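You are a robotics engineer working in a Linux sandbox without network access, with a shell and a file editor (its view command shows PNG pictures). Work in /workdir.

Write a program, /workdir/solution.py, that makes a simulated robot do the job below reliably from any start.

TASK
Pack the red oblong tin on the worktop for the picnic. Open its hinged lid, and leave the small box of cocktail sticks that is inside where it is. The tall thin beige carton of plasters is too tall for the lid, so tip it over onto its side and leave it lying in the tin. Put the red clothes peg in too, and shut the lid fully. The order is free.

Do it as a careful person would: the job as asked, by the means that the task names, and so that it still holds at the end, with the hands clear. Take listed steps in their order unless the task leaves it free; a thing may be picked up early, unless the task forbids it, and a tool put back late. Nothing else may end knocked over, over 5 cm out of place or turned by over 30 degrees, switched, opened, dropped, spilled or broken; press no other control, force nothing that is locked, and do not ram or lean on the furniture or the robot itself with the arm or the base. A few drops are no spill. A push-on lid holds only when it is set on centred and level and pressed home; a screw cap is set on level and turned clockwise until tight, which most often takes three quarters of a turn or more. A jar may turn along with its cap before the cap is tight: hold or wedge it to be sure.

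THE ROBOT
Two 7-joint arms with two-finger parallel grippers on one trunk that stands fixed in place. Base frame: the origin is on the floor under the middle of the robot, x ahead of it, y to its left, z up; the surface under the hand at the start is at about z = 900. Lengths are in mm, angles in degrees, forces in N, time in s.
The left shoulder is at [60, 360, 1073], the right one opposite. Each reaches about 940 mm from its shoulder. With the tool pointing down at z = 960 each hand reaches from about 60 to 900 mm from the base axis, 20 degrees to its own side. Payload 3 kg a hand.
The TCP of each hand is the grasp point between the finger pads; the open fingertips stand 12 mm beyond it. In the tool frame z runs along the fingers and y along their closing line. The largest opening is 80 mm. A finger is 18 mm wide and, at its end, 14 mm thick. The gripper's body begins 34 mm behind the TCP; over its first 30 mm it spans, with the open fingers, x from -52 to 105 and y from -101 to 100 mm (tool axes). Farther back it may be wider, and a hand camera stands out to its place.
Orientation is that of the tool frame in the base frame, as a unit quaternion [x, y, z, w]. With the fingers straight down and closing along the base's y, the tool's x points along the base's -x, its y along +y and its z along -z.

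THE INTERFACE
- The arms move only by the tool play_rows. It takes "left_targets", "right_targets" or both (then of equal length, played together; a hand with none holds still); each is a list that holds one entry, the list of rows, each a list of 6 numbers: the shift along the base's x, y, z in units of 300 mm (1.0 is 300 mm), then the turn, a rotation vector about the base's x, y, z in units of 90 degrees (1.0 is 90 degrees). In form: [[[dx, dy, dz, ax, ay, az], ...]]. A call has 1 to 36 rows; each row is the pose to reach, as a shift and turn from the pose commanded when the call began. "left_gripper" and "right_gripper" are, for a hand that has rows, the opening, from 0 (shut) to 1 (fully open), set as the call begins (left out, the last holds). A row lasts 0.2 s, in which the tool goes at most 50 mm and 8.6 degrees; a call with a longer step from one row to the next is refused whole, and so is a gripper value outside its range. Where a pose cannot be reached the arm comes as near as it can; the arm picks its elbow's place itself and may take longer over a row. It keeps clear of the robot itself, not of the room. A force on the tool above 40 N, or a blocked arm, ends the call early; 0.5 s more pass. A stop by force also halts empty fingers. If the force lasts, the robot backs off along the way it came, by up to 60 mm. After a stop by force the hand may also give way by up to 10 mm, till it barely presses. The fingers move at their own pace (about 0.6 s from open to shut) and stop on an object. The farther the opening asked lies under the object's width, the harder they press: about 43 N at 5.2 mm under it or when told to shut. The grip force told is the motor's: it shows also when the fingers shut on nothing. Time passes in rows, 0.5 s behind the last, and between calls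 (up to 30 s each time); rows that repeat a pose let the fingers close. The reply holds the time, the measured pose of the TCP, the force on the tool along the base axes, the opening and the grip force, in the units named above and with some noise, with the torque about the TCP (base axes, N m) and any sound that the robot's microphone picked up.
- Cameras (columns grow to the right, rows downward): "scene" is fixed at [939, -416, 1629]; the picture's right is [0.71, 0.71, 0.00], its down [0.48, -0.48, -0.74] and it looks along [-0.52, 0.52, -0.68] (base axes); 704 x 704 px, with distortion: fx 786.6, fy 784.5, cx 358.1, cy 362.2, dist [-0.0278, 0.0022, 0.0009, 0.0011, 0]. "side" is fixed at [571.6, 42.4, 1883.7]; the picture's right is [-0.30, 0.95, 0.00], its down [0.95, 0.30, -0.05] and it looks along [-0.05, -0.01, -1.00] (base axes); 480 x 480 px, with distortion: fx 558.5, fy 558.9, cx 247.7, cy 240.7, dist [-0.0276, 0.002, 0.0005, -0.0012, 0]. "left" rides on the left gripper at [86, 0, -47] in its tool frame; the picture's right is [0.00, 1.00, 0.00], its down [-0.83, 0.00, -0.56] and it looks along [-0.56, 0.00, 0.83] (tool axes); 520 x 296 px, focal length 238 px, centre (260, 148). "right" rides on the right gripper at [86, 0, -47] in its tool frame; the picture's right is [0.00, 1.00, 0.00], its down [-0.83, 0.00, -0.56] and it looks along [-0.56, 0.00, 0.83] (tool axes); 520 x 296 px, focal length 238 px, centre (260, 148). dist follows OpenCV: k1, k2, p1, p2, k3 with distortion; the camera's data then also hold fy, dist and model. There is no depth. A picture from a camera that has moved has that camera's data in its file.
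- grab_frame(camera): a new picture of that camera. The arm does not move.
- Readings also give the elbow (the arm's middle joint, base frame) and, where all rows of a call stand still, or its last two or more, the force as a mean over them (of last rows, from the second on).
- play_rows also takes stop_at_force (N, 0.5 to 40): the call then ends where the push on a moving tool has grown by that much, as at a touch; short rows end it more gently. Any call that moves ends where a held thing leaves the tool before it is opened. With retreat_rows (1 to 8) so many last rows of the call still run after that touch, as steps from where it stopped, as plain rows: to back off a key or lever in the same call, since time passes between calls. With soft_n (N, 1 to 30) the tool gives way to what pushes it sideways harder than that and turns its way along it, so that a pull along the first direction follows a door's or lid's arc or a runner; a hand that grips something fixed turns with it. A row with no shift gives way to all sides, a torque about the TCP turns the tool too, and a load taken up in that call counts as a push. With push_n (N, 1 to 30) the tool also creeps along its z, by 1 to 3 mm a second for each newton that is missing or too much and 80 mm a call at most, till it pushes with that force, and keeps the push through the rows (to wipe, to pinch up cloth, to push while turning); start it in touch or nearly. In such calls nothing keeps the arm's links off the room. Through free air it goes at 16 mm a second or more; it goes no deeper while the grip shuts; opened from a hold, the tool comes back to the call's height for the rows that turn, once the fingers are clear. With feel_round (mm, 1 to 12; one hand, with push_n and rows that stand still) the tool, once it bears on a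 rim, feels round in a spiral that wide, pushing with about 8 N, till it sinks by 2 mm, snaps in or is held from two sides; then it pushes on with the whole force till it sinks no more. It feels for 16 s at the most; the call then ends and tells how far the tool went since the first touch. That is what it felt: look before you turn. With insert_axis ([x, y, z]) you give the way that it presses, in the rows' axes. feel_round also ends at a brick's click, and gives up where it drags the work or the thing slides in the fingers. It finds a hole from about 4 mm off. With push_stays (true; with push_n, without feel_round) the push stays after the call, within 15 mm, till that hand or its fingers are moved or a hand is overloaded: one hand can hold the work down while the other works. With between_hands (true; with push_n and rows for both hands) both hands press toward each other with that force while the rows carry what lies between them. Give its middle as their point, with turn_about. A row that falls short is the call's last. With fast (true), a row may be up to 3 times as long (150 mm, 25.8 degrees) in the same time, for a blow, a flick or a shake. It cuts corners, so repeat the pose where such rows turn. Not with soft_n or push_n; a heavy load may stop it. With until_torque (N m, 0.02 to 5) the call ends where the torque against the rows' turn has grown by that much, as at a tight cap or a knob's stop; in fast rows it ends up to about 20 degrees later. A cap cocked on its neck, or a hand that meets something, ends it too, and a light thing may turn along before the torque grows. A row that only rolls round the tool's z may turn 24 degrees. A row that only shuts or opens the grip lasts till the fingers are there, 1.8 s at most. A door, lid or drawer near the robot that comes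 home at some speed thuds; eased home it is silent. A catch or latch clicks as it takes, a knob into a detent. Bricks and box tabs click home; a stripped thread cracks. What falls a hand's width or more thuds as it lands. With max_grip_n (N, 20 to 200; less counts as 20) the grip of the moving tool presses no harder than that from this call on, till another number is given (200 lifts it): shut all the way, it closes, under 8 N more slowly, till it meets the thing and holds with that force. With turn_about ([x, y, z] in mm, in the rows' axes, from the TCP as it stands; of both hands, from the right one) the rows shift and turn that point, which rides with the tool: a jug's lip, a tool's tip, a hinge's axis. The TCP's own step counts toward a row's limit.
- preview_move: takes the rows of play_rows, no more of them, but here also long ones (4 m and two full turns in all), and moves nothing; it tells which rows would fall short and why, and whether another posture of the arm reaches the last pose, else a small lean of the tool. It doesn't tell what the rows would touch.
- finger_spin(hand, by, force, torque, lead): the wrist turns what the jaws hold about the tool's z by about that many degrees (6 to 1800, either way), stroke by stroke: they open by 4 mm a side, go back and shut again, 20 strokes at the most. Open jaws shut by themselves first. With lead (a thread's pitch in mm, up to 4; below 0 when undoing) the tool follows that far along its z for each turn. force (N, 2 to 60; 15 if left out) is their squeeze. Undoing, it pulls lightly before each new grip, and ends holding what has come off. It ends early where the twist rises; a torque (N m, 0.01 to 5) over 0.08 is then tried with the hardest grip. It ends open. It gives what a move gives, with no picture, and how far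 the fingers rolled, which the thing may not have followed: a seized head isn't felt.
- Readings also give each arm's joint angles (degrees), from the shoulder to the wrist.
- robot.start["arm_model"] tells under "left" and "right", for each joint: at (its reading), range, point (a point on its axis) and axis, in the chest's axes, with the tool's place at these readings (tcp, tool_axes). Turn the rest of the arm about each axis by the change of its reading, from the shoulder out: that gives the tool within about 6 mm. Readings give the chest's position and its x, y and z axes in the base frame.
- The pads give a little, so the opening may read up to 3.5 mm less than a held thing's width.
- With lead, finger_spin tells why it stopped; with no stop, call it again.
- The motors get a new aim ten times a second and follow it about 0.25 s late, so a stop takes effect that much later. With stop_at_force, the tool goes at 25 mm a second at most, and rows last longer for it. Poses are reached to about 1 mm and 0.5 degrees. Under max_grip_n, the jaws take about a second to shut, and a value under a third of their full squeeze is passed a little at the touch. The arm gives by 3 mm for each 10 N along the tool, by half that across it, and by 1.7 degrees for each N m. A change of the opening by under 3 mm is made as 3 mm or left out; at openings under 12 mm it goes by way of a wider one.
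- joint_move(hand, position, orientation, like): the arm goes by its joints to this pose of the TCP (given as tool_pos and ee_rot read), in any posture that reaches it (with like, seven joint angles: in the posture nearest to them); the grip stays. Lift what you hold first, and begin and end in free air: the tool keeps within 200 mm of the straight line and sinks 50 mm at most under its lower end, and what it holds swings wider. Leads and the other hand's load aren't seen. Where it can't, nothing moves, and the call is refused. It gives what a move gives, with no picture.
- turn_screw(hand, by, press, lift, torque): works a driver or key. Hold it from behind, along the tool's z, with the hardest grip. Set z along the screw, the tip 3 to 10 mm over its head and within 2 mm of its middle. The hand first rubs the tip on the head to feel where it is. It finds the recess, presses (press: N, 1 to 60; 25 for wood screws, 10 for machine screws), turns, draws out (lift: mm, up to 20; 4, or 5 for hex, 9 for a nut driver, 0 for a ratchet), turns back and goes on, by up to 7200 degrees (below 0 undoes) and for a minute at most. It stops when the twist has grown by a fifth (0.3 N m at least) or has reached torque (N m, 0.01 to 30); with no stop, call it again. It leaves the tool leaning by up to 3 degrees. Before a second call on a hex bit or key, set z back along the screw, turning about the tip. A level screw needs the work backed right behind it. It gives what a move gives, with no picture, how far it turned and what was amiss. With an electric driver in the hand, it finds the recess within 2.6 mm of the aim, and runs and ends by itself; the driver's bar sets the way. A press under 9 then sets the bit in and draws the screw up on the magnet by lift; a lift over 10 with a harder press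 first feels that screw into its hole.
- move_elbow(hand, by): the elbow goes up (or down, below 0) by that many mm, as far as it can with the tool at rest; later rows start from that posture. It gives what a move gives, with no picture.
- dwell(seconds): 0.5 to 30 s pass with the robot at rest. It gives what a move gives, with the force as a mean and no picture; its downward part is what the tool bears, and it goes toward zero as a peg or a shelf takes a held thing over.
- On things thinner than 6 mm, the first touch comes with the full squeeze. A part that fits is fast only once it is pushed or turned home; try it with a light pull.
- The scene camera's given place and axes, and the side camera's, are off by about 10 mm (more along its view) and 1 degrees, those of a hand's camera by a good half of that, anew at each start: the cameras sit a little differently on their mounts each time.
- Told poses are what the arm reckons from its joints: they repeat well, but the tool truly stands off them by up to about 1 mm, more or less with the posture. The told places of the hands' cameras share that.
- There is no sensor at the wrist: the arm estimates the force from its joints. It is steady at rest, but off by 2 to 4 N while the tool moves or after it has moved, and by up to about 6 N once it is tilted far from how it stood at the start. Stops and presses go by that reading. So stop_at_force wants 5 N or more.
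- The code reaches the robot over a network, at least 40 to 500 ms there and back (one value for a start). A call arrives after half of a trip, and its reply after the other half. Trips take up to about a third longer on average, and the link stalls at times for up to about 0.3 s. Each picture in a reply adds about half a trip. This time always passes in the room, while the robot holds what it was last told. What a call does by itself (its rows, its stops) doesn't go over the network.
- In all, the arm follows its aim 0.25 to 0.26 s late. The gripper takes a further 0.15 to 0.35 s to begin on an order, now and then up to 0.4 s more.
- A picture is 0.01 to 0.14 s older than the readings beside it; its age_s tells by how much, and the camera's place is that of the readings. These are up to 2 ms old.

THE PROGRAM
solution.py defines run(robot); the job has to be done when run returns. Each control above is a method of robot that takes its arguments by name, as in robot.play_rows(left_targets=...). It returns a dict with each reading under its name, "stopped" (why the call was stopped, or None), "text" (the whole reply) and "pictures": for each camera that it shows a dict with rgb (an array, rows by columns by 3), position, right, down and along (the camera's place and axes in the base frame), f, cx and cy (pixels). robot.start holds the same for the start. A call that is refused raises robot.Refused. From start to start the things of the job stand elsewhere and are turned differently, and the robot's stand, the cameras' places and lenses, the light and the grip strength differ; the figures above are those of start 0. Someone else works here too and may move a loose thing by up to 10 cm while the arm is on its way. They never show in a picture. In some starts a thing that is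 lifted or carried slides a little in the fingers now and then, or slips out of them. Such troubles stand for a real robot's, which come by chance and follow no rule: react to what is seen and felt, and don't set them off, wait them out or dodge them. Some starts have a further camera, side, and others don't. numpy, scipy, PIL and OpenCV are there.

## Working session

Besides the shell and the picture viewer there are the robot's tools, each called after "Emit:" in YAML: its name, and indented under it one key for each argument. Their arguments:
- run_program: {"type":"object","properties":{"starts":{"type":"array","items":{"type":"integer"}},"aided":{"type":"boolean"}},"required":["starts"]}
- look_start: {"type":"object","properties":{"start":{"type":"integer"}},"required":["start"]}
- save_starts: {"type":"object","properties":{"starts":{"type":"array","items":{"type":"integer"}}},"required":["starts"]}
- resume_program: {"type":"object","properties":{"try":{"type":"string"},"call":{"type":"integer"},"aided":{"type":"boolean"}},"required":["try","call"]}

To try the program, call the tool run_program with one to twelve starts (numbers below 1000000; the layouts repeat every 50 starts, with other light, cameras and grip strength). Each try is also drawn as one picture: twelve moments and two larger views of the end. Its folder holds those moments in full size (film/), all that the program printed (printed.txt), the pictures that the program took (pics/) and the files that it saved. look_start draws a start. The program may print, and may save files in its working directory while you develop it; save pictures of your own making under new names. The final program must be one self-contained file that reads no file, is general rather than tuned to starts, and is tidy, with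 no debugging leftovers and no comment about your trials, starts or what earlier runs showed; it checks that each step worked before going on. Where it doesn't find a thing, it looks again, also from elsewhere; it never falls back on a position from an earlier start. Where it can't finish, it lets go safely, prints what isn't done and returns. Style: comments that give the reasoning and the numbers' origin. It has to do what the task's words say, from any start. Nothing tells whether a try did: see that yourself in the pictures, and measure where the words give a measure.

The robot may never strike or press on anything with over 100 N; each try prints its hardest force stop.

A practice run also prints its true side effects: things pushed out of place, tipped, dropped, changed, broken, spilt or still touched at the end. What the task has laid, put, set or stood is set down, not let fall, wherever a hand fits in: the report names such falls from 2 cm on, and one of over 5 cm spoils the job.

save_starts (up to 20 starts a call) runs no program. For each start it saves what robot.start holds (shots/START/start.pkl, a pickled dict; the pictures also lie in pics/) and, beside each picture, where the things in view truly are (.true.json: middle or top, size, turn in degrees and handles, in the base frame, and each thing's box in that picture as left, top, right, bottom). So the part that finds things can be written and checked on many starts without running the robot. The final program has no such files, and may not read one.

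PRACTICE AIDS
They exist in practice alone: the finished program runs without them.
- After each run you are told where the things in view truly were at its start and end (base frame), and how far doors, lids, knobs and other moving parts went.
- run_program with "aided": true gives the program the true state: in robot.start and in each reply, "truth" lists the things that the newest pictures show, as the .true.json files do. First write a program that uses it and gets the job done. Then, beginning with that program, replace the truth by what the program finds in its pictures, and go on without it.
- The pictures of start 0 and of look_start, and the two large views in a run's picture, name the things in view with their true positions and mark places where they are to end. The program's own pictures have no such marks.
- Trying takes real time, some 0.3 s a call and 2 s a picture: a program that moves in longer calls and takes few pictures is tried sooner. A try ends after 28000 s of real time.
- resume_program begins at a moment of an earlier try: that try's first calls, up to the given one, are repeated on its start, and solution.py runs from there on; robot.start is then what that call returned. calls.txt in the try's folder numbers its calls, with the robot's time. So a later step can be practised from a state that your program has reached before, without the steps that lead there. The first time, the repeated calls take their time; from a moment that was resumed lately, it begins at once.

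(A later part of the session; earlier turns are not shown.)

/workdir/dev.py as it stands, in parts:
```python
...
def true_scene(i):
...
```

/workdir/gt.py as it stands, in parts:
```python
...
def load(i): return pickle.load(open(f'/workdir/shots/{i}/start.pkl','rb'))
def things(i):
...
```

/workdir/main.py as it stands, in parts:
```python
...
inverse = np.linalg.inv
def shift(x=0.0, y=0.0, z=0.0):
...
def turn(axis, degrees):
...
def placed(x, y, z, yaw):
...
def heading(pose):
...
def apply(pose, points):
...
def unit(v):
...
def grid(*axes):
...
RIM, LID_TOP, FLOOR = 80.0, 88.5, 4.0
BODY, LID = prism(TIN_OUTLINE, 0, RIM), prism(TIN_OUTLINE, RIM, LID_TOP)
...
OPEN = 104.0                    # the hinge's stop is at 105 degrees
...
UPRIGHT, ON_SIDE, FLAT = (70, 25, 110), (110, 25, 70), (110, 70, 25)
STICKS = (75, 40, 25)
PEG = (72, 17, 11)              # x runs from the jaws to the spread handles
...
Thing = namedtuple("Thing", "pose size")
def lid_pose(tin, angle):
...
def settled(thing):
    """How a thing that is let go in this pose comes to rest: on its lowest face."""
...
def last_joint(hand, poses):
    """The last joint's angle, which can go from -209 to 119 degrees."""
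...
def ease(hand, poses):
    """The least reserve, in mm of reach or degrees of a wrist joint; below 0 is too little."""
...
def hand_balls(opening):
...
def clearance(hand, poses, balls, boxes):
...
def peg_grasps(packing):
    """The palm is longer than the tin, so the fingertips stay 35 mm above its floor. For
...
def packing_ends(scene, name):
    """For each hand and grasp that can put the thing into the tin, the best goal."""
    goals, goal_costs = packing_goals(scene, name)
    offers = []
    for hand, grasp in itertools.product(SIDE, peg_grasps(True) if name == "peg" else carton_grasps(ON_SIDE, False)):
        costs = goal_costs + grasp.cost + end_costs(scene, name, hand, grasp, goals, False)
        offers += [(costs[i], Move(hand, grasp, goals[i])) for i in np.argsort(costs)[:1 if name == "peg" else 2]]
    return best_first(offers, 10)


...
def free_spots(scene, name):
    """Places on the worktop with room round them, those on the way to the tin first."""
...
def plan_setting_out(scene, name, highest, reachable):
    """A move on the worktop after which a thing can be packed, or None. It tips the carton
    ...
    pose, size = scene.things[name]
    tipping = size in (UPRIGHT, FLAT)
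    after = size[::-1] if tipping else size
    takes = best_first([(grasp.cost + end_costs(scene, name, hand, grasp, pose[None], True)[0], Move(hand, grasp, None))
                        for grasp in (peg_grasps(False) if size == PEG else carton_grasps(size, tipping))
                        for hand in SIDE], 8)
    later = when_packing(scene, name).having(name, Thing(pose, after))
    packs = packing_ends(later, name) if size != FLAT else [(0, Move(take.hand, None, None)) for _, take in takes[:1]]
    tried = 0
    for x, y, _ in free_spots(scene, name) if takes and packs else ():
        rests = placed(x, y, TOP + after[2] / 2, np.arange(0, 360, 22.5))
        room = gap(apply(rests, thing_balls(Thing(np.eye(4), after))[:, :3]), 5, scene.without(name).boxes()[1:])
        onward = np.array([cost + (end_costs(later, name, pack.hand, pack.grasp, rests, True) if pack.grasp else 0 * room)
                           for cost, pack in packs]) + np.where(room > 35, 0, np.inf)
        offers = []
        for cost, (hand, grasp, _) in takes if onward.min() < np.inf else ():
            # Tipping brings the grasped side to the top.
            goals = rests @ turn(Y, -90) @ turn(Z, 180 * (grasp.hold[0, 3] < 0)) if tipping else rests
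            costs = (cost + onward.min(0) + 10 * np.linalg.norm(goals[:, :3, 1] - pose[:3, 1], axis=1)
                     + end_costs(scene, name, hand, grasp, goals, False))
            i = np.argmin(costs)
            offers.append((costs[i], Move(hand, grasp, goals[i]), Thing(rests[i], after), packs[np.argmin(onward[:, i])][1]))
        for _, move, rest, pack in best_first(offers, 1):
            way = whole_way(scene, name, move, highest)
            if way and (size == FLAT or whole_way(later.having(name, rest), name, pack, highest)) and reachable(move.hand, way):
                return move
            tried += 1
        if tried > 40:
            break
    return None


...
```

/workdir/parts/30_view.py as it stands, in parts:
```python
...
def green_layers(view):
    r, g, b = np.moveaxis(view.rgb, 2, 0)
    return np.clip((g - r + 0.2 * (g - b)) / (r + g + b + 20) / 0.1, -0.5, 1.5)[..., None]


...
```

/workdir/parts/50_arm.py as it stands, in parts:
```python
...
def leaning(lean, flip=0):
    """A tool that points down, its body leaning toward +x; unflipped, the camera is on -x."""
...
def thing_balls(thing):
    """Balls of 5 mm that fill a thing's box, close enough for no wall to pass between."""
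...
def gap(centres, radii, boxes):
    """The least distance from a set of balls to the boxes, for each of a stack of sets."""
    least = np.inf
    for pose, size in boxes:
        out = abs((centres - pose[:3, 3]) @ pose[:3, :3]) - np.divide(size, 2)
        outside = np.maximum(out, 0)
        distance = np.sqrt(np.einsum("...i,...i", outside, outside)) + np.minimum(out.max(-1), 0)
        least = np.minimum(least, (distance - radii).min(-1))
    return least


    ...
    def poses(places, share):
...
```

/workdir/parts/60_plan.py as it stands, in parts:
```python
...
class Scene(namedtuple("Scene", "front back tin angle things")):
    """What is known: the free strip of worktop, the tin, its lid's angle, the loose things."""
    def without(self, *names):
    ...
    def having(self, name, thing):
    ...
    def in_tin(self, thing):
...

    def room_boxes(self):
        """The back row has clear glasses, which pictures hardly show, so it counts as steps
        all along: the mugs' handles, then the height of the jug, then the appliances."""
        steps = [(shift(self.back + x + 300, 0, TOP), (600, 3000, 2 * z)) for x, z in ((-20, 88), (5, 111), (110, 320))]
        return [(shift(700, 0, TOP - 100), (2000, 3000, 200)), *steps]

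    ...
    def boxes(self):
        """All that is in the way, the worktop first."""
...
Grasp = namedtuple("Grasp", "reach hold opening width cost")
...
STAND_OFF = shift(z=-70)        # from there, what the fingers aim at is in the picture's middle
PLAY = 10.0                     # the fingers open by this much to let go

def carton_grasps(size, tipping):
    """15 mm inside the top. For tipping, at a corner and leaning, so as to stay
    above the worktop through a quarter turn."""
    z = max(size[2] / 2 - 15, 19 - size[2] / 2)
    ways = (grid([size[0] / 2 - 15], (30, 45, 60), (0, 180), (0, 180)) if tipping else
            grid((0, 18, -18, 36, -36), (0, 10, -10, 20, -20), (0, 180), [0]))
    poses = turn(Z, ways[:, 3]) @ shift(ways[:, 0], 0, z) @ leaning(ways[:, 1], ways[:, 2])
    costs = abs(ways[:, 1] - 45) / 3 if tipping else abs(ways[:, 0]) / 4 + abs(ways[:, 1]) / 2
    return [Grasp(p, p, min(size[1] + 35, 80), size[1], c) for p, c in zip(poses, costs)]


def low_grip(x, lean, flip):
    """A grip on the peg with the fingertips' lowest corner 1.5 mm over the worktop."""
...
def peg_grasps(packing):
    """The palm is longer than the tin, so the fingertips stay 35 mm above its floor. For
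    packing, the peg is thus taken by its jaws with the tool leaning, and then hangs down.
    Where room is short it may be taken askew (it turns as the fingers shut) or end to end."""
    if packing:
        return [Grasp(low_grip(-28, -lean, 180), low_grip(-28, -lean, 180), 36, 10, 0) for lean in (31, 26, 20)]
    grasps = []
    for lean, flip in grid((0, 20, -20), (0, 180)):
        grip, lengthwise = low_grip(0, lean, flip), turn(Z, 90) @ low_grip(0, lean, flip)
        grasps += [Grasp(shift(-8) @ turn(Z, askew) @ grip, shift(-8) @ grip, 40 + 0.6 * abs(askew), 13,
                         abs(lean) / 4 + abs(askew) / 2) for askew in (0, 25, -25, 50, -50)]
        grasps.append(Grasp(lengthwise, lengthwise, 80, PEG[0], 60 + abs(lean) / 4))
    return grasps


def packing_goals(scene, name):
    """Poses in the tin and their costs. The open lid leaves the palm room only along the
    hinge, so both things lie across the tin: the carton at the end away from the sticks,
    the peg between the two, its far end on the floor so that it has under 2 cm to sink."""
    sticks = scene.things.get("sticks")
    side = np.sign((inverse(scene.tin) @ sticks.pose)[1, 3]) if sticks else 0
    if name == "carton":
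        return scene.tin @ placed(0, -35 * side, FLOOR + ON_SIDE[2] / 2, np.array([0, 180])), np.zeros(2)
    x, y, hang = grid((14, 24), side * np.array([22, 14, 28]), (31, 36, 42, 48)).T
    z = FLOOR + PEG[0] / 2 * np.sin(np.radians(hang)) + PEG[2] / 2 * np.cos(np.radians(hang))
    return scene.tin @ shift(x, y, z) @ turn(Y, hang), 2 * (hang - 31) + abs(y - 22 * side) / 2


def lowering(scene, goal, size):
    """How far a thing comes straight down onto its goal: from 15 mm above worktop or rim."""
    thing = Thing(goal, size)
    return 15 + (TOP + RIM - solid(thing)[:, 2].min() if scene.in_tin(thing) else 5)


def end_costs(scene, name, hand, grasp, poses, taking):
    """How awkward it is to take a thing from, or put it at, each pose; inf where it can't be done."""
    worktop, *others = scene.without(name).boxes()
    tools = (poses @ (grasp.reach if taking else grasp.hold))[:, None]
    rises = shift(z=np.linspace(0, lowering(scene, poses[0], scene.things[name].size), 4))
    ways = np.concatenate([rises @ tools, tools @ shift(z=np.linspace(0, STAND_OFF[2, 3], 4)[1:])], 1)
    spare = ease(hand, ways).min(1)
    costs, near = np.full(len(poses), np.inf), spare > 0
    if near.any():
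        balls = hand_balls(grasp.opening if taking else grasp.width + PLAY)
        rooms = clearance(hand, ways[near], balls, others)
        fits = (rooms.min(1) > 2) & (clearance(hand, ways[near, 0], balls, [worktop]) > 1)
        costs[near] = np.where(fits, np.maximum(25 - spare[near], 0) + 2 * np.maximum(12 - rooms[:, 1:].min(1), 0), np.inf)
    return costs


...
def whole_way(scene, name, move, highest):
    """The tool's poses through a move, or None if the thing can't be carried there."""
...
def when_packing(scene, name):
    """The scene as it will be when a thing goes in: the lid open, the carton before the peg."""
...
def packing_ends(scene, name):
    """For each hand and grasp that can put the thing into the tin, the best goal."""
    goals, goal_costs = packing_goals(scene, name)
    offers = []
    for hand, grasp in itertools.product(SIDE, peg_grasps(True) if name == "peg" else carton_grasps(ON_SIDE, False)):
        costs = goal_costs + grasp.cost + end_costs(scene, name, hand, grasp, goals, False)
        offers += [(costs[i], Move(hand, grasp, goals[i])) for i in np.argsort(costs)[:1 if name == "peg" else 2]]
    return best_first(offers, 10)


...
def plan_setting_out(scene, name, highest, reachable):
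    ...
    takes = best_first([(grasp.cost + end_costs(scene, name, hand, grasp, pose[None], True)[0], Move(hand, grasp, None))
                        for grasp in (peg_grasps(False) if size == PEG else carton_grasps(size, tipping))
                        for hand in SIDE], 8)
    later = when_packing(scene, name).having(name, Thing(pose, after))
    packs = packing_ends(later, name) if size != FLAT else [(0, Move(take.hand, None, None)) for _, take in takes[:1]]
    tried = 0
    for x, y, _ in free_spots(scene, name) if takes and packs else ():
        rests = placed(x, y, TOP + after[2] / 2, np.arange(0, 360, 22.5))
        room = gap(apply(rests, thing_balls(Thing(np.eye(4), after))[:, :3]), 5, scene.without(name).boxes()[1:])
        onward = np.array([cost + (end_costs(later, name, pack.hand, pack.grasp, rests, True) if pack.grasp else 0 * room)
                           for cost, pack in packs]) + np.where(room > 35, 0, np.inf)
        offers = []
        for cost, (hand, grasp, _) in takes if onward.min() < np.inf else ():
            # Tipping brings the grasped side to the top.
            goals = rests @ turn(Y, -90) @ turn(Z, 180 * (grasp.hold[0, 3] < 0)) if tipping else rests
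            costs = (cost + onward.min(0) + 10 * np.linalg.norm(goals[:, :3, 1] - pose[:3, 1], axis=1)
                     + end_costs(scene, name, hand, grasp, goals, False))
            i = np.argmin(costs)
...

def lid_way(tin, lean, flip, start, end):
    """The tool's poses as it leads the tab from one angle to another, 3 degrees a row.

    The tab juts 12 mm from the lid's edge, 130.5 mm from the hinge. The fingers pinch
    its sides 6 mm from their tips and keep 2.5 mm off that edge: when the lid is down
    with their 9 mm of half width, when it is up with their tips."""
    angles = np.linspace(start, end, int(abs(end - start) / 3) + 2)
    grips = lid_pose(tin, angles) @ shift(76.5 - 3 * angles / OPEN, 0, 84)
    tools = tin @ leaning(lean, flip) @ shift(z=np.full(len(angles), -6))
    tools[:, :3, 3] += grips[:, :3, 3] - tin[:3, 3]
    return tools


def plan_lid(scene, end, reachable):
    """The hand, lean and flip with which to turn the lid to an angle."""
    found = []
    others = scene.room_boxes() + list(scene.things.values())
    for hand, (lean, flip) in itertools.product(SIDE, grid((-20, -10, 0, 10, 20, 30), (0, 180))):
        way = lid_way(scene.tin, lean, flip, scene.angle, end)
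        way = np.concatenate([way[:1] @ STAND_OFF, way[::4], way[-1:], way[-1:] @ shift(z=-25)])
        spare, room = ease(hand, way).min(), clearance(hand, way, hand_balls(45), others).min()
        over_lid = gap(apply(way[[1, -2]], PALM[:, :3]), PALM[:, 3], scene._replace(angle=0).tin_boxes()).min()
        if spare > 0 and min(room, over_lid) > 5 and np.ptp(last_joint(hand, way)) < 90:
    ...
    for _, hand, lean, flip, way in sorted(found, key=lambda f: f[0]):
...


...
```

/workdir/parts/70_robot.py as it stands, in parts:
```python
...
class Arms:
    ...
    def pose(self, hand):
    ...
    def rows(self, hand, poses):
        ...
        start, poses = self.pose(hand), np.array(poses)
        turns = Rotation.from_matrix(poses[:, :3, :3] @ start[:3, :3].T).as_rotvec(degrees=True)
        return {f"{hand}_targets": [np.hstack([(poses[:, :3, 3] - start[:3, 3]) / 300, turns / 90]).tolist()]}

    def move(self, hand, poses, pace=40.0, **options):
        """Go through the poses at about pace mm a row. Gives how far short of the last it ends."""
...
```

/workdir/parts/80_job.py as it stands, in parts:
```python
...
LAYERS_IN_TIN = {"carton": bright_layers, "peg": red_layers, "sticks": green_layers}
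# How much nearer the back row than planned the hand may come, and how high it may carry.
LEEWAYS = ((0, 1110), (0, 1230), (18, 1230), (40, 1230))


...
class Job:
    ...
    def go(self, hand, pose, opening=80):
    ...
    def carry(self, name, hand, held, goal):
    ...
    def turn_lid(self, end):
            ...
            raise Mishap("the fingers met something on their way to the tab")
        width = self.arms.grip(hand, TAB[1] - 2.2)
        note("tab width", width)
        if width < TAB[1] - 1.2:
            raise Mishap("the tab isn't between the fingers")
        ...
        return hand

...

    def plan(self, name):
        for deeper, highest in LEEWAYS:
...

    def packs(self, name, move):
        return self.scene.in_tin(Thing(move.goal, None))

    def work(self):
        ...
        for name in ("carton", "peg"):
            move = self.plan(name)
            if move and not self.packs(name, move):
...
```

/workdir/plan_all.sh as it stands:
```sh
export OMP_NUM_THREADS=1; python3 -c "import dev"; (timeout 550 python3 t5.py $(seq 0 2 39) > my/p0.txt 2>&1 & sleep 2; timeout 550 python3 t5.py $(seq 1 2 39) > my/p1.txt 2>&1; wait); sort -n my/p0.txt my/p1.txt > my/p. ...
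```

```bash
cd /workdir && python3 - <<'EOF'
p='/workdir/parts/60_plan.py'
s=open(p).read()
def rep(a,b):
    global s
    assert a in s, a
    s=s.replace(a,b)
rep("((-20, 88), (5, 111), (110, 320))","((-20, 92), (5, 111), (110, 320))")
rep("grid([size[0] / 2 - 15], (30, 45, 60), (0, 180), (0, 180))","grid([size[0] / 2 - 15], (15, 30, 45, 60, 75), (0, 180), (0, 180))")
rep("for lean in (31, 26, 20)]","for lean in (40, 31, 26, 20)]")
a=s.index("def packing_goals"); b=s.index("def lowering")
s=s[:a]+'''def packing_goals(scene, name):
    """Free poses in the tin and their costs. The open lid leaves the palm room only along the
    hinge, so both things lie across the tin: the carton best 100 mm from the sticks, which
    leaves the fingers room for the peg. That has its far end on the floor as it is let go."""
    sticks = scene.things.get("sticks")
    side = np.sign((inverse(scene.tin) @ sticks.pose)[1, 3]) if sticks else 0
    if name == "carton":
        y, yaw = grid(np.arange(-48, 49, 12), (0, 180)).T
        size, goals, costs = ON_SIDE, placed(0, y, FLOOR + ON_SIDE[2] / 2, yaw), abs(y + 36 * side) / 2
    else:
        x, y, hang = grid((14, 26), np.arange(-45, 46, 9), (31, 36, 42, 48, 55)).T
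        z = FLOOR + PEG[0] / 2 * np.sin(np.radians(hang)) + PEG[2] / 2 * np.cos(np.radians(hang))
        size, goals, costs = PEG, shift(x, y, z) @ turn(Y, hang), 2 * (hang - 31) + abs(y - 20 * side) / 4
    goals = scene.tin @ goals
    free = room_round(goals, size, scene.without(name).boxes()[1:]) > 5
    return goals[free], costs[free]


def room_round(poses, size, boxes):
    return gap(apply(poses, thing_balls(Thing(np.eye(4), size))[:, :3]), 5, boxes)


'''+s[b:]
rep('''        room = gap(apply(rests, thing_balls(Thing(np.eye(4), after))[:, :3]), 5, scene.without(name).boxes()[1:])
''','''        # The other loose thing needs room for the hand as well.
        room = np.minimum(room_round(rests, after, scene.without(name).boxes()[1:]),
                          room_round(rests, after, scene.loose(name)) - 60)
''')
rep('''    def room_boxes(self):''','''    def loose(self, *left_out):
        return [t for t in self.without(*left_out).things.values() if not self.in_tin(t)]

    def room_boxes(self):''')
a=s.index("def lid_way"); b=s.index("def plan_lid")
s=s[:a]+'''def plan_move(scene, name, reachable):
    """The next move toward packing a thing, taking no more leeway than is needed, or None."""
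    for (deeper, highest), planner in itertools.product(LEEWAYS, (plan_packing, plan_setting_out)):
        move = planner(scene._replace(back=scene.back + deeper), name, highest, reachable)
        if move:
            return move
    return None


def lid_way(tin, lean, flip, start, end):
    """The tool's poses as it leads the tab from one angle to another, 3 degrees a row.

    The tab juts 12 mm from the lid's edge. The fingers, 18 mm wide, pinch its sides 6 mm
    from their tips and keep 2.5 mm off that edge. An upright lid would drag the light tin
    along, so from 55 degrees up they close in and end by bearing lightly on the edge."""
    angles = np.linspace(start, end, int(abs(end - start) / 3) + 2)
    slant = np.radians(angles + lean)
    off = np.interp(angles, (55, OPEN), (2.5, -1.5 if end > start else 2.5))
    grips = lid_pose(tin, angles) @ shift(65 + off + 6 * abs(np.sin(slant)) + 9 * abs(np.cos(slant)), 0, 84)
    tools = tin @ leaning(lean, flip) @ shift(z=np.full(len(angles), -6))
    tools[:, :3, 3] += grips[:, :3, 3] - tin[:3, 3]
    return tools


'''+s[b:]
rep('''PLAY = 10.0 ''','''# How much nearer the back row the hand may come, and how high it may carry: in this order.
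LEEWAYS = ((0, 1110), (0, 1230), (18, 1230), (40, 1230))
PLAY = 10.0 ''')
open(p,'w').write(s)

p='/workdir/parts/50_arm.py'
s=open(p).read()
rep("    least = np.inf\n","    least = np.full(centres.shape[:-2], np.inf)\n")
open(p,'w').write(s)

p='/workdir/parts/70_robot.py'
s=open(p).read()
rep('''        turns = Rotation.from_matrix(poses[:, :3, :3] @ start[:3, :3].T).as_rotvec(degrees=True)
''','''        turns = Rotation.from_matrix(poses[:, :3, :3] @ start[:3, :3].T).as_rotvec(degrees=True)
        for before, now in zip(turns, turns[1:]):       # a turn goes on past 180 degrees
            now -= 360 * unit(now) * (np.linalg.norm(now - before) > 180)
''')
open(p,'w').write(s)

p='/workdir/parts/80_job.py'
s=open(p).read()
rep('''# How much nearer the back row than planned the hand may come, and how high it may carry.
LEEWAYS = ((0, 1110), (0, 1230), (18, 1230), (40, 1230))
''','')
a=s.index("    def plan(self, name)"); b=s.index("    def packs(")
s=s[:a]+s[b:]
s=s.replace("self.plan(name)","plan_move(self.scene, name, self.reachable)")
rep("TAB[1] - 2.2","TAB[1] - 1.5"); rep("TAB[1] - 1.2","TAB[1] - 0.8")
open(p,'w').write(s)

p='/workdir/parts/30_view.py'
s=open(p).read()
rep("(r + g + b + 20) / 0.1, -0.5, 1.5)","(r + g + b + 20) / 0.035, -1.5, 1.5)")
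open(p,'w').write(s)
EOF
cat > t5.py <<'EOF'
from dev import *
def scene_of(i):
    tin,c,p=true_scene(i)
    d=pickle.load(open('my/d.pkl','rb'))[i]
    return Scene(510+d,800+d,tin,0.,{'carton':c,'peg':p})
ok=lambda h,w:True
def lev(sc,n,m):
    for k,(dp,hi) in enumerate(LEEWAYS):
        s2=sc._replace(back=sc.back+dp)
        if sc.in_tin(Thing(m.goal,None)): s2=when_packing(s2,n)
        if end_costs(s2,n,m.hand,m.grasp,m.goal[None],False)[0]<np.inf and end_costs(s2,n,m.hand,m.grasp,sc.things[n].pose[None],True)[0]<np.inf and whole_way(s2,n,m,hi): return k
def desc(sc,n,m):
    k=lev(sc,n,m); k='' if k==0 else '!%s'%k
    if sc.in_tin(Thing(m.goal,None)):
        return ('C%s%.0f'%(m.hand[0],m.grasp.cost) if n=='carton' else 'P%s%.0f'%(m.hand[0],np.degrees(np.arccos(m.goal[2,2]))))+k
    return '%s%s%.0f'%(n[0],m.hand[0],m.grasp.cost)+k
if __name__=='__main__':
  for i in map(int,sys.argv[1:]):
    sc=scene_of(i); t0=time.time(); out='%d tin(%.0f %.0f %.0f)'%(i,*sc.tin[:2,3],heading(sc.tin))
    for n in('carton','peg'):
        m=plan_move(sc,n,ok)
        if m is None: out+=' %s-none'%n
        elif not sc.in_tin(Thing(m.goal,None)):
            out+=' '+desc(sc,n,m); sc=sc.having(n,settled(Thing(m.goal,sc.things[n].size)))
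    try: out+=' | %s %d %d'%plan_lid(sc,OPEN,ok)
    except GiveUp: out+=' | LID FAILS'
    for sd in (1,-1):
        s2=sc._replace(angle=OPEN).having('sticks',Thing(sc.tin@shift(0,63*sd,16.5),STICKS)); out+=' |'
        for n in('carton','peg'):
            for _ in range(3):
                m=plan_move(s2,n,ok)
                if m is None: out+=' %s FAILS'%n; break
                out+=' '+desc(s2,n,m); s2=s2.having(n,settled(Thing(m.goal,s2.things[n].size)))
                if s2.in_tin(s2.things[n]): break
    print(out,'%.0fs'%(time.time()-t0),flush=True)
EOF
sh plan_all.sh; cat my/p.txt
```

```text
0 tin(595 -84 52) cl0 pr5 | left 0 180 | Cl0 Pr31 | Cl0 Pr42 6s
1 tin(703 23 -175) cl0 pr18 | left 20 180 | Cl0 Pr31 | Cl0 Pr31 5s
2 tin(626 -14 -96) cl5 pr18 | left -10 0 | Cr0 Pr31 | Cr0 Pr31 15s
3 tin(698 -178 67) cl10 peg-none | right 0 0 | Cr14 peg FAILS | Cr14 peg FAILS 3s
4 tin(566 -116 -164) cl0 | right -10 180 | Cl0 Pr31 | Cl0 Pr31 8s
5 tin(590 23 -171) cl10 | left 0 0 | cl0 Cl0 Pr31 | Cl0 Pr31 9s
6 tin(707 175 -84) cl5 pr30 | left -10 0 | Cr14 pr18 Pl36 | Cr14 pr18 Pl31!2 12s
7 tin(656 -20 77) cr0 pr30 | right -10 0 | Cl0 pr5 Pl36 | Cl0 pr5 Pl36 11s
8 tin(628 70 -146) cl0 pr30!3 | left 0 0 | Cl0 pl30 Pl31 | Cl0 pl30 Pl31 11s
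9 tin(562 -197 -6) cl10 | right 0 0 | Cr5 Pr31 | Cl0 Pr36 4s
10 tin(682 -53 15) cl0 pr30 | right -10 0 | Cl0 Pr31!3 | Cl0 Pr31!3 7s
11 tin(597 67 7) cl10 pr30 | left 0 0 | Cl9 Pr36 | Cl5 Pr36 5s
12 tin(576 58 -176) cl0 | left 0 0 | Cl0 Pr31 | cl0 Cl0 Pr31 9s
13 tin(593 -261 172) cl5 pr18 | right -10 0 | Cr0 Pr31 | Cr0 Pr31 5s
14 tin(627 34 36) cl0 | left 0 0 | Cl9 Pr31 | Cl0 Pr31 5s
15 tin(614 -118 -85) cl5 | right -10 180 | Cr0!1 Pr36!2 | Cr0!1 Pr36!2 47s
16 tin(682 -39 -122) cr10 pr30 | right 20 180 | Cr0 Pr31 | Cr0 Pr31 16s
17 tin(660 -53 -86) cl10!1 pr5 | left -10 0 | Cr5!1 Pr31 | Cr5!1 Pr31 42s
18 tin(659 58 172) cl10 | left 10 0 | Cl0 Pr36 | Cl0 Pr36 4s
19 tin(670 -54 -101) cl10 | left -10 0 | Cl14!1 Pr31 | Cl14!1 Pr31 47s
20 tin(663 69 -18) cl5 | left -10 0 | Cl5 pr5 Pl36 | Cl14 Pr31 5s
21 tin(577 46 -173) cr10 | left 0 0 | Cl0 Pr31 | Cl0 Pr31 7s
22 tin(653 -20 -122) cl5 pr30!2 | left 0 0 | Cr0 Pr31 | Cr0 Pr31 13s
23 tin(673 104 -55) cl0 | left -10 0 | Cr0 peg FAILS | Cr0 peg FAILS 11s
24 tin(703 33 22) cl5 | left -10 0 | Cl10 pr5 Pl48 | Cl0 Pr36 5s
25 tin(651 38 127) cl10 pr5 | right 20 0 | Cl0 Pr31 | Cl0 pr5 Pr31 12s
26 tin(566 9 -180) cl10 pr5 | right 0 0 | Cl0 Pr31 | Cl0 Pr31 6s
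27 tin(639 128 -88) cl0 pr5 | left 0 0 | Cr0 Pl36 | Cl14 Pl36 10s
28 tin(605 62 145) cl5 pl5 | right 10 0 | Cl0 Pl31 | Cl0 pr18 Pr31 11s
29 tin(621 44 -131) cr10 pl5 | left -10 0 | Cr0 Pl31 | Cr0 Pl31 14s
30 tin(668 -67 -11) cl0 pl65 | right -10 0 | Cl4 Pr36!2 | Cl10 pr5 Pr42 7s
31 tin(565 -141 -91) cl10 pr5 | left -10 0 | cl0 Cr0 Pr31 | Cr0 Pr31 10s
32 tin(629 -94 -161) cr5 pr5 | right 0 0 | Cl0 Pr31 | Cr0 Pr31 6s
33 tin(603 -65 47) cl10 | left -10 180 | Cl0 Pr31 | Cl0 Pr31 5s
34 tin(676 -96 -125) cl5 | right 10 180 | Cr0 Pr31 | Cr4 Pr48 5s
35 tin(620 -89 -122) cl5 | left 0 0 | Cr4!1 Pr31 | Cl4!1 Pr31 48s
36 tin(661 74 -2) cl5 pr5 | left 0 0 | Cl4 Pl36!2 | Cl10 Pl36 5s
37 tin(594 -114 132) cr10 pr30 | right -10 0 | Cl0 Pl31 | Cl0 Pl31 7s
38 tin(689 12 19) cr10 | left -10 0 | Cl5 peg FAILS | Cl0 Pr36 5s
39 tin(637 -119 82) cl5 peg-none | right 0 0 | Cl10 peg FAILS | Cl0 peg FAILS 7s
```

```bash
cd /workdir && python3 - <<'EOF'
p='/workdir/parts/60_plan.py'
s=open(p).read()
s=s.replace("grid(np.arange(-48, 49, 12), (0, 180)).T","grid(np.arange(-48, 49, 12) if side else [0], (0, 180)).T")
s=s.replace("grid((14, 26), np.arange(-45, 46, 9), (31","grid((14, 26), np.arange(-45, 46, 9) if side else [0], (31")
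open(p,'w').write(s)
EOF
python3 t6.py 3 23 38 39 10; python3 -c "
from t5 import *
for i in (3,23,38,39): print(i,[(n,t.pose[:2,3],round(heading(t.pose))) for n,t in scene_of(i).things.items()])"
```

```text
3 tin [ 698. -178.] 67 back 850
  take peg [ 781.87 -330.81] -106 l -999  | r -7 reach67 j7 18 handles -5 lean0
23 tin [673. 104.] -55 back 800
38 tin [689.  12.] 19 back 850
39 tin [ 637. -119.] 82 back 800
  take peg [ 733.61 -253.65] -52 l -999  | r -16 reach110 j7 37 handles -14 lean0
10 tin [682. -53.] 15 back 800
3 [('carton', array([741., 234.]), 167), ('peg', array([ 781.87, -330.81]), -106)]
23 [('carton', array([529., 367.]), 76), ('peg', array([ 719.88, -253.2 ]), 42)]
38 [('carton', array([581., 183.]), -52), ('peg', array([ 777.04, -166.04]), 45)]
39 [('carton', array([642., 415.]), -124), ('peg', array([ 733.61, -253.65]), -52)]
```

```bash
cd /workdir && cat > t7.py <<'EOF'
from t5 import *
import inspect
src=inspect.getsource(M.plan_setting_out)
src=src.replace("    tried = 0\n","    tried = 0; print('  takes',[(m.hand[0],round(c)) for c,m in takes],'packs',[(m.hand[0],round(c)) for c,m in packs],len(free_spots(scene,name)))\n")
src=src.replace("        offers = []\n","        offers = []; ST['room']+=room.max()>35; ST['onward']+=onward.min()<np.inf\n")
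src=src.replace("            tried += 1\n","            tried += 1; ST['way' if way else 'noway']+=1\n")
import collections; M.ST=collections.Counter(); exec(src,M.__dict__)
i=int(sys.argv[1]); sc=scene_of(i); n=sys.argv[2]
if n=='peg':
    m=plan_move(sc,'carton',ok); sc=sc.having('carton',settled(Thing(m.goal,UPRIGHT)))
    if len(sys.argv)>3:
        sc=sc._replace(angle=OPEN).having('sticks',Thing(sc.tin@shift(0,63*int(sys.argv[3]),16.5),STICKS)); m=plan_move(sc,'carton',ok); sc=sc.having('carton',Thing(m.goal,ON_SIDE))
print('--',i); M.ST.clear()
for dp,hi in LEEWAYS[1:]:
    m=M.plan_setting_out(sc._replace(back=sc.back+dp),n,hi,ok); print(dp,m is not None,dict(M.ST)); M.ST.clear()
EOF
for a in "3 peg" "39 peg" "23 peg 1" "38 peg 1"; do python3 t7.py $a; done
```

```text
  takes [('l', 14), ('l', 21), ('l', 21)] packs [('r', 14), ('r', 14), ('r', 27), ('r', 27)] 52
-- 3
  takes [] packs [] 45
0 False {}
  takes [] packs [] 60
18 False {}
  takes [] packs [] 60
40 False {}
  takes [('l', 3), ('l', 3), ('l', 5), ('l', 5), ('l', 5), ('l', 7), ('l', 10), ('l', 10)] packs [('l', 0), ('l', 0), ('l', 4), ('l', 4), ('l', 5), ('l', 5), ('l', 9), ('l', 9), ('l', 10), ('l', 10), ('r', 14), ('r', 14), ('r', 26), ('r', 26), ('r', 38), ('r', 38)] 53
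-- 39
  takes [] packs [('l', 0), ('l', 0), ('l', 12), ('l', 22)] 46
0 False {}
  takes [] packs [('l', 0), ('l', 0), ('l', 12), ('l', 22)] 62
18 False {}
  takes [] packs [('l', 0), ('l', 0), ('l', 12), ('l', 22)] 62
40 False {}
  takes [('l', 0), ('l', 0), ('l', 0), ('l', 5), ('l', 5), ('l', 5), ('l', 5), ('l', 5), ('r', 14), ('r', 24)] packs [('r', 18), ('r', 18), ('r', 22), ('r', 22), ('r', 22), ('r', 22), ('r', 26), ('r', 26), ('r', 27), ('r', 27)] 48
-- 23
  takes [] packs [] 53
0 False {}
  takes [('r', 25)] packs [] 71
18 False {}
  takes [('r', 18), ('r', 24), ('r', 25), ('r', 27), ('r', 29), ('r', 30), ('r', 46), ('r', 49)] packs [] 71
40 False {}
  takes [('r', 0), ('l', 5), ('r', 5), ('l', 9), ('l', 10), ('l', 10), ('r', 10), ('l', 11), ('l', 11), ('r', 12), ('l', 20), ('l', 20), ('r', 34), ('r', 34)] packs [('r', 4), ('r', 4), ('l', 5), ('l', 5), ('l', 10), ('l', 10), ('r', 18), ('r', 18), ('l', 21), ('l', 21), ('r', 25), ('r', 25), ('l', 35), ('l', 35), ('l', 38), ('l', 38)] 49
-- 38
  takes [] packs [] 52
0 False {}
  takes [] packs [] 69
18 False {}
  takes [('r', 38), ('r', 53)] packs [] 69
40 False {}
```

```bash
cd /workdir && python3 - <<'EOF'
from t5 import *
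NAMES=['table','handles','jug','tall','lid','tab','back','right','front','left']
for i in (39,3):
  sc=scene_of(i); sc=sc._replace(back=sc.back+18)
  boxes=sc.without('peg','carton').boxes(); P=sc.things['peg'].pose; res=[]
  for g in peg_grasps(False):
    t=P@g.reach; ways=np.concatenate([t[None],t@shift(z=np.linspace(0,-70,4)[1:])])
    c=np.array([clearance('right',ways,hand_balls(g.opening),[b]).min() for b in boxes])
    res.append((min(c[1:].min(),ease('right',ways).min()),round(g.cost),round(c[0],1),[(NAMES[k],round(c[k])) for k in np.argsort(c)[:3]],round(ease('right',ways).min()),round(float(last_joint('right',t)))))
  for r in sorted(res,key=lambda r:-r[0])[:5]: print(i,r)
EOF
```

```text
39 (np.float64(-2.9438692088506144), 12, np.float64(1.0), [('back', -3), ('lid', -2), ('table', 1)], 27, 37)
39 (np.float64(-11.584813805737184), 65, np.float64(2.1), [('lid', -12), ('back', -10), ('handles', -1)], 5, -49)
39 (np.float64(-12.922796121731722), 30, np.float64(2.1), [('handles', -13), ('right', 0), ('table', 2)], 11, 9)
39 (np.float64(-16.13297305524918), 5, np.float64(2.1), [('lid', -16), ('back', -14), ('handles', -11)], 18, -94)
39 (np.float64(-18.478280686101478), 18, np.float64(2.1), [('lid', -18), ('right', -18), ('back', -18)], 7, 60)
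3 (np.float64(7.134479713934603), 60, np.float64(1.0), [('table', 1), ('right', 7), ('lid', 7)], 34, 18)
3 (np.float64(-13.774396649976438), 18, np.float64(2.1), [('handles', -14), ('back', -2), ('table', 2)], -3, 113)
3 (np.float64(-13.774396649976438), 18, np.float64(2.1), [('handles', -14), ('back', -2), ('table', 2)], 16, -67)
3 (np.float64(-17.264288484180206), 65, np.float64(2.1), [('lid', -17), ('right', -15), ('back', -12)], 6, 31)
3 (np.float64(-17.264288484180213), 65, np.float64(2.1), [('lid', -17), ('right', -15), ('back', -12)], 6, -149)
```

```bash
cd /workdir && python3 - <<'EOF'
p='/workdir/parts/60_plan.py'
s=open(p).read()
def rep(a,b):
    global s
    assert a in s, a
    s=s.replace(a,b)
rep("[worktop]) > 1)","[worktop]) > 0.5)")
rep('''        return [Grasp(low_grip(-28, -lean, 180), low_grip(-28, -lean, 180), 36, 10, 0) for lean in (40, 31, 26, 20)]
''','''        grips = [low_grip(-28, -lean, flip) for lean, flip in grid((40, 31, 26, 20), (180, 0))]
        return [Grasp(grip, grip, 36, 10, 0) for grip in grips]
''')
rep('''        grasps += [Grasp(shift(-8) @ turn(Z, askew) @ grip, shift(-8) @ grip, 40 + 0.6 * abs(askew), 13,
                         abs(lean) / 4 + abs(askew) / 2) for askew in (0, 25, -25, 50, -50)]
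''','''        grasps += [Grasp(shift(x) @ turn(Z, askew) @ grip, shift(x) @ grip, 40 + 0.6 * abs(askew), 12,
                         abs(lean) / 4 + abs(askew) / 2 - x / 4) for x, askew in grid((-8, -22), range(-54, 55, 18))]
''')
rep('''        x, y, hang = grid((14, 26), np.arange(-45, 46, 9) if side else [0], (31, 36, 42, 48, 55)).T
''','''        x, y, yaw, hang = grid((10, 22), np.arange(-45, 46, 9) if side else [0], (0, 180), (31, 36, 42, 50)).T
''')
rep("shift(x, y, z) @ turn(Y, hang)","placed(x, y, z, yaw) @ turn(Y, hang)")
rep("for i in np.argsort(costs)[:1 if name == \"peg\" else 2]]","for i in np.argsort(costs)[:2]]")
open(p,'w').write(s)
EOF
sh plan_all.sh; cat my/p.txt
```

```text
0 tin(595 -84 52) cl0 pr10 | left 0 180 | Cl0 Pr31 | Cl0 Pr50 5s
1 tin(703 23 -175) cl0 pr6 | left 20 180 | Cl0 Pl31 | Cl0 Pl31 5s
2 tin(626 -14 -96) cl5 pr28 | left -10 0 | Cr0 Pr31 | Cr0 Pr31 14s
3 tin(698 -178 67) cl10 peg-none | right 0 0 | Cr14 peg FAILS | Cr14 peg FAILS 6s
4 tin(566 -116 -164) cl0 | right -10 180 | Cl0 Pr31 | Cl0 Pr31 7s
5 tin(590 23 -171) cl10 | left 0 0 | cl0 Cl0 Pr31 | Cl0 Pr31 9s
6 tin(707 175 -84) cl5 pr6 | left -10 0 | Cr14 Pl36 | Cl19 peg FAILS 11s
7 tin(656 -20 77) cr0 pr32 | right -10 0 | Cl0 Pl31!1 | Cl0 Pl31!1 21s
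8 tin(628 70 -146) cl0 pr34!2 | left 0 0 | Cl0 pr24 Pl31 | Cl0 pr24 Pl31 11s
9 tin(562 -197 -6) cl10 | right 0 0 | Cr5 Pr31 | Cl0 Pr36 4s
10 tin(682 -53 15) cr10 pl11 | right -10 0 | Cl0 Pr36!3 | Cl0 Pr36!3 14s
11 tin(597 67 7) cl10 pr24 | left 0 0 | Cl9 Pr36 | Cl5 Pr36 5s
12 tin(576 58 -176) cl0 | left 0 0 | Cl0 Pr31 | cl0 Cl0 Pr31 8s
13 tin(593 -261 172) cl5 pr16 | right -10 0 | Cr0 Pr31 | Cr0 Pr31 5s
14 tin(627 34 36) cl0 | left 0 0 | Cl9 Pr31 | Cl0 Pr31 5s
15 tin(614 -118 -85) cr5 pr24 | right -10 180 | Cr0 Pr31 | Cr0 Pr31 11s
16 tin(682 -39 -122) cr10 pr25 | right 20 180 | Cr0 Pr31 | Cr0 Pr31 17s
17 tin(660 -53 -86) cr0 pr2 | left -10 0 | Cr0 Pr31 | Cr0 Pr31 9s
18 tin(659 58 172) cl10 | left 10 0 | Cl0 Pr31 | Cl0 Pr31 4s
19 tin(670 -54 -101) cl10 | left -10 0 | Cl14!1 Pr31 | Cl14!1 Pr31 44s
20 tin(663 69 -18) cl5 | left -10 0 | Cl5 pr2 Pl36 | Cl14 Pr31 6s
21 tin(577 46 -173) cr10 | left 0 0 | Cl0 Pr31 | Cl0 Pr31 6s
22 tin(653 -20 -122) cl5 pr34!2 | left 0 0 | cl14 Cl0 Pr31 | Cl14 Pr31 12s
23 tin(673 104 -55) cl0 | left -10 0 | Cr0 peg FAILS | Cr0 peg FAILS 9s
24 tin(703 33 22) cl5 | left -10 0 | Cl10 pr2 Pl50 | Cl0 Pr36 6s
25 tin(651 38 127) cl10 | right 20 0 | Cl0 Pr31 | Cl0 pr7 Pr31 13s
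26 tin(566 9 -180) cl10 pr7 | right 0 0 | Cl0 Pr31 | Cl0 Pr31 6s
27 tin(639 128 -88) cl0 pr2 | left 0 0 | Cr0 Pr31 | Cl14 Pr31 10s
28 tin(605 62 145) cl5 pl10 | right 10 0 | Cl0 pr2 Pl31 | Cl0 Pl31 14s
29 tin(621 44 -131) cr10 pl7 | left -10 0 | Cr0 Pl31 | Cr0 Pl31 14s
30 tin(668 -67 -11) cl0 pl65 | right -10 0 | Cl4 Pr36!2 | Cl10 pr2 Pl36 11s
31 tin(565 -141 -91) cl10 pr10 | left -10 0 | cl0 Cr0 Pr31 | Cr0 Pr31 9s
32 tin(629 -94 -161) cr5 pr6 | right 0 0 | Cl0 Pr31 | Cr0 Pr31 6s
33 tin(603 -65 47) cl10 | left -10 180 | Cl0 Pr31 | Cl0 Pr31 5s
34 tin(676 -96 -125) cl5 | right 10 180 | Cr0 Pr31 | Cr4 Pr50 4s
35 tin(620 -89 -122) cl10 | left 0 0 | cl9!1 Cr4!1 Pr31 | Cr9!1 Pr31 60s
36 tin(661 74 -2) cl5 pr6 | left 0 0 | Cl4 Pl36!2 | Cl10 Pl36 8s
37 tin(594 -114 132) cr10 pr34 | right -10 0 | Cl0 Pl31 | Cl0 Pl31 9s
38 tin(689 12 19) cr10 | left -10 0 | Cl5 peg FAILS | Cl0 Pr36 7s
39 tin(637 -119 82) cl5 pr25!3 | right 0 0 | Cl10 pr38 Pr36!1 | Cl0 pr38 Pr36!1 62s
```

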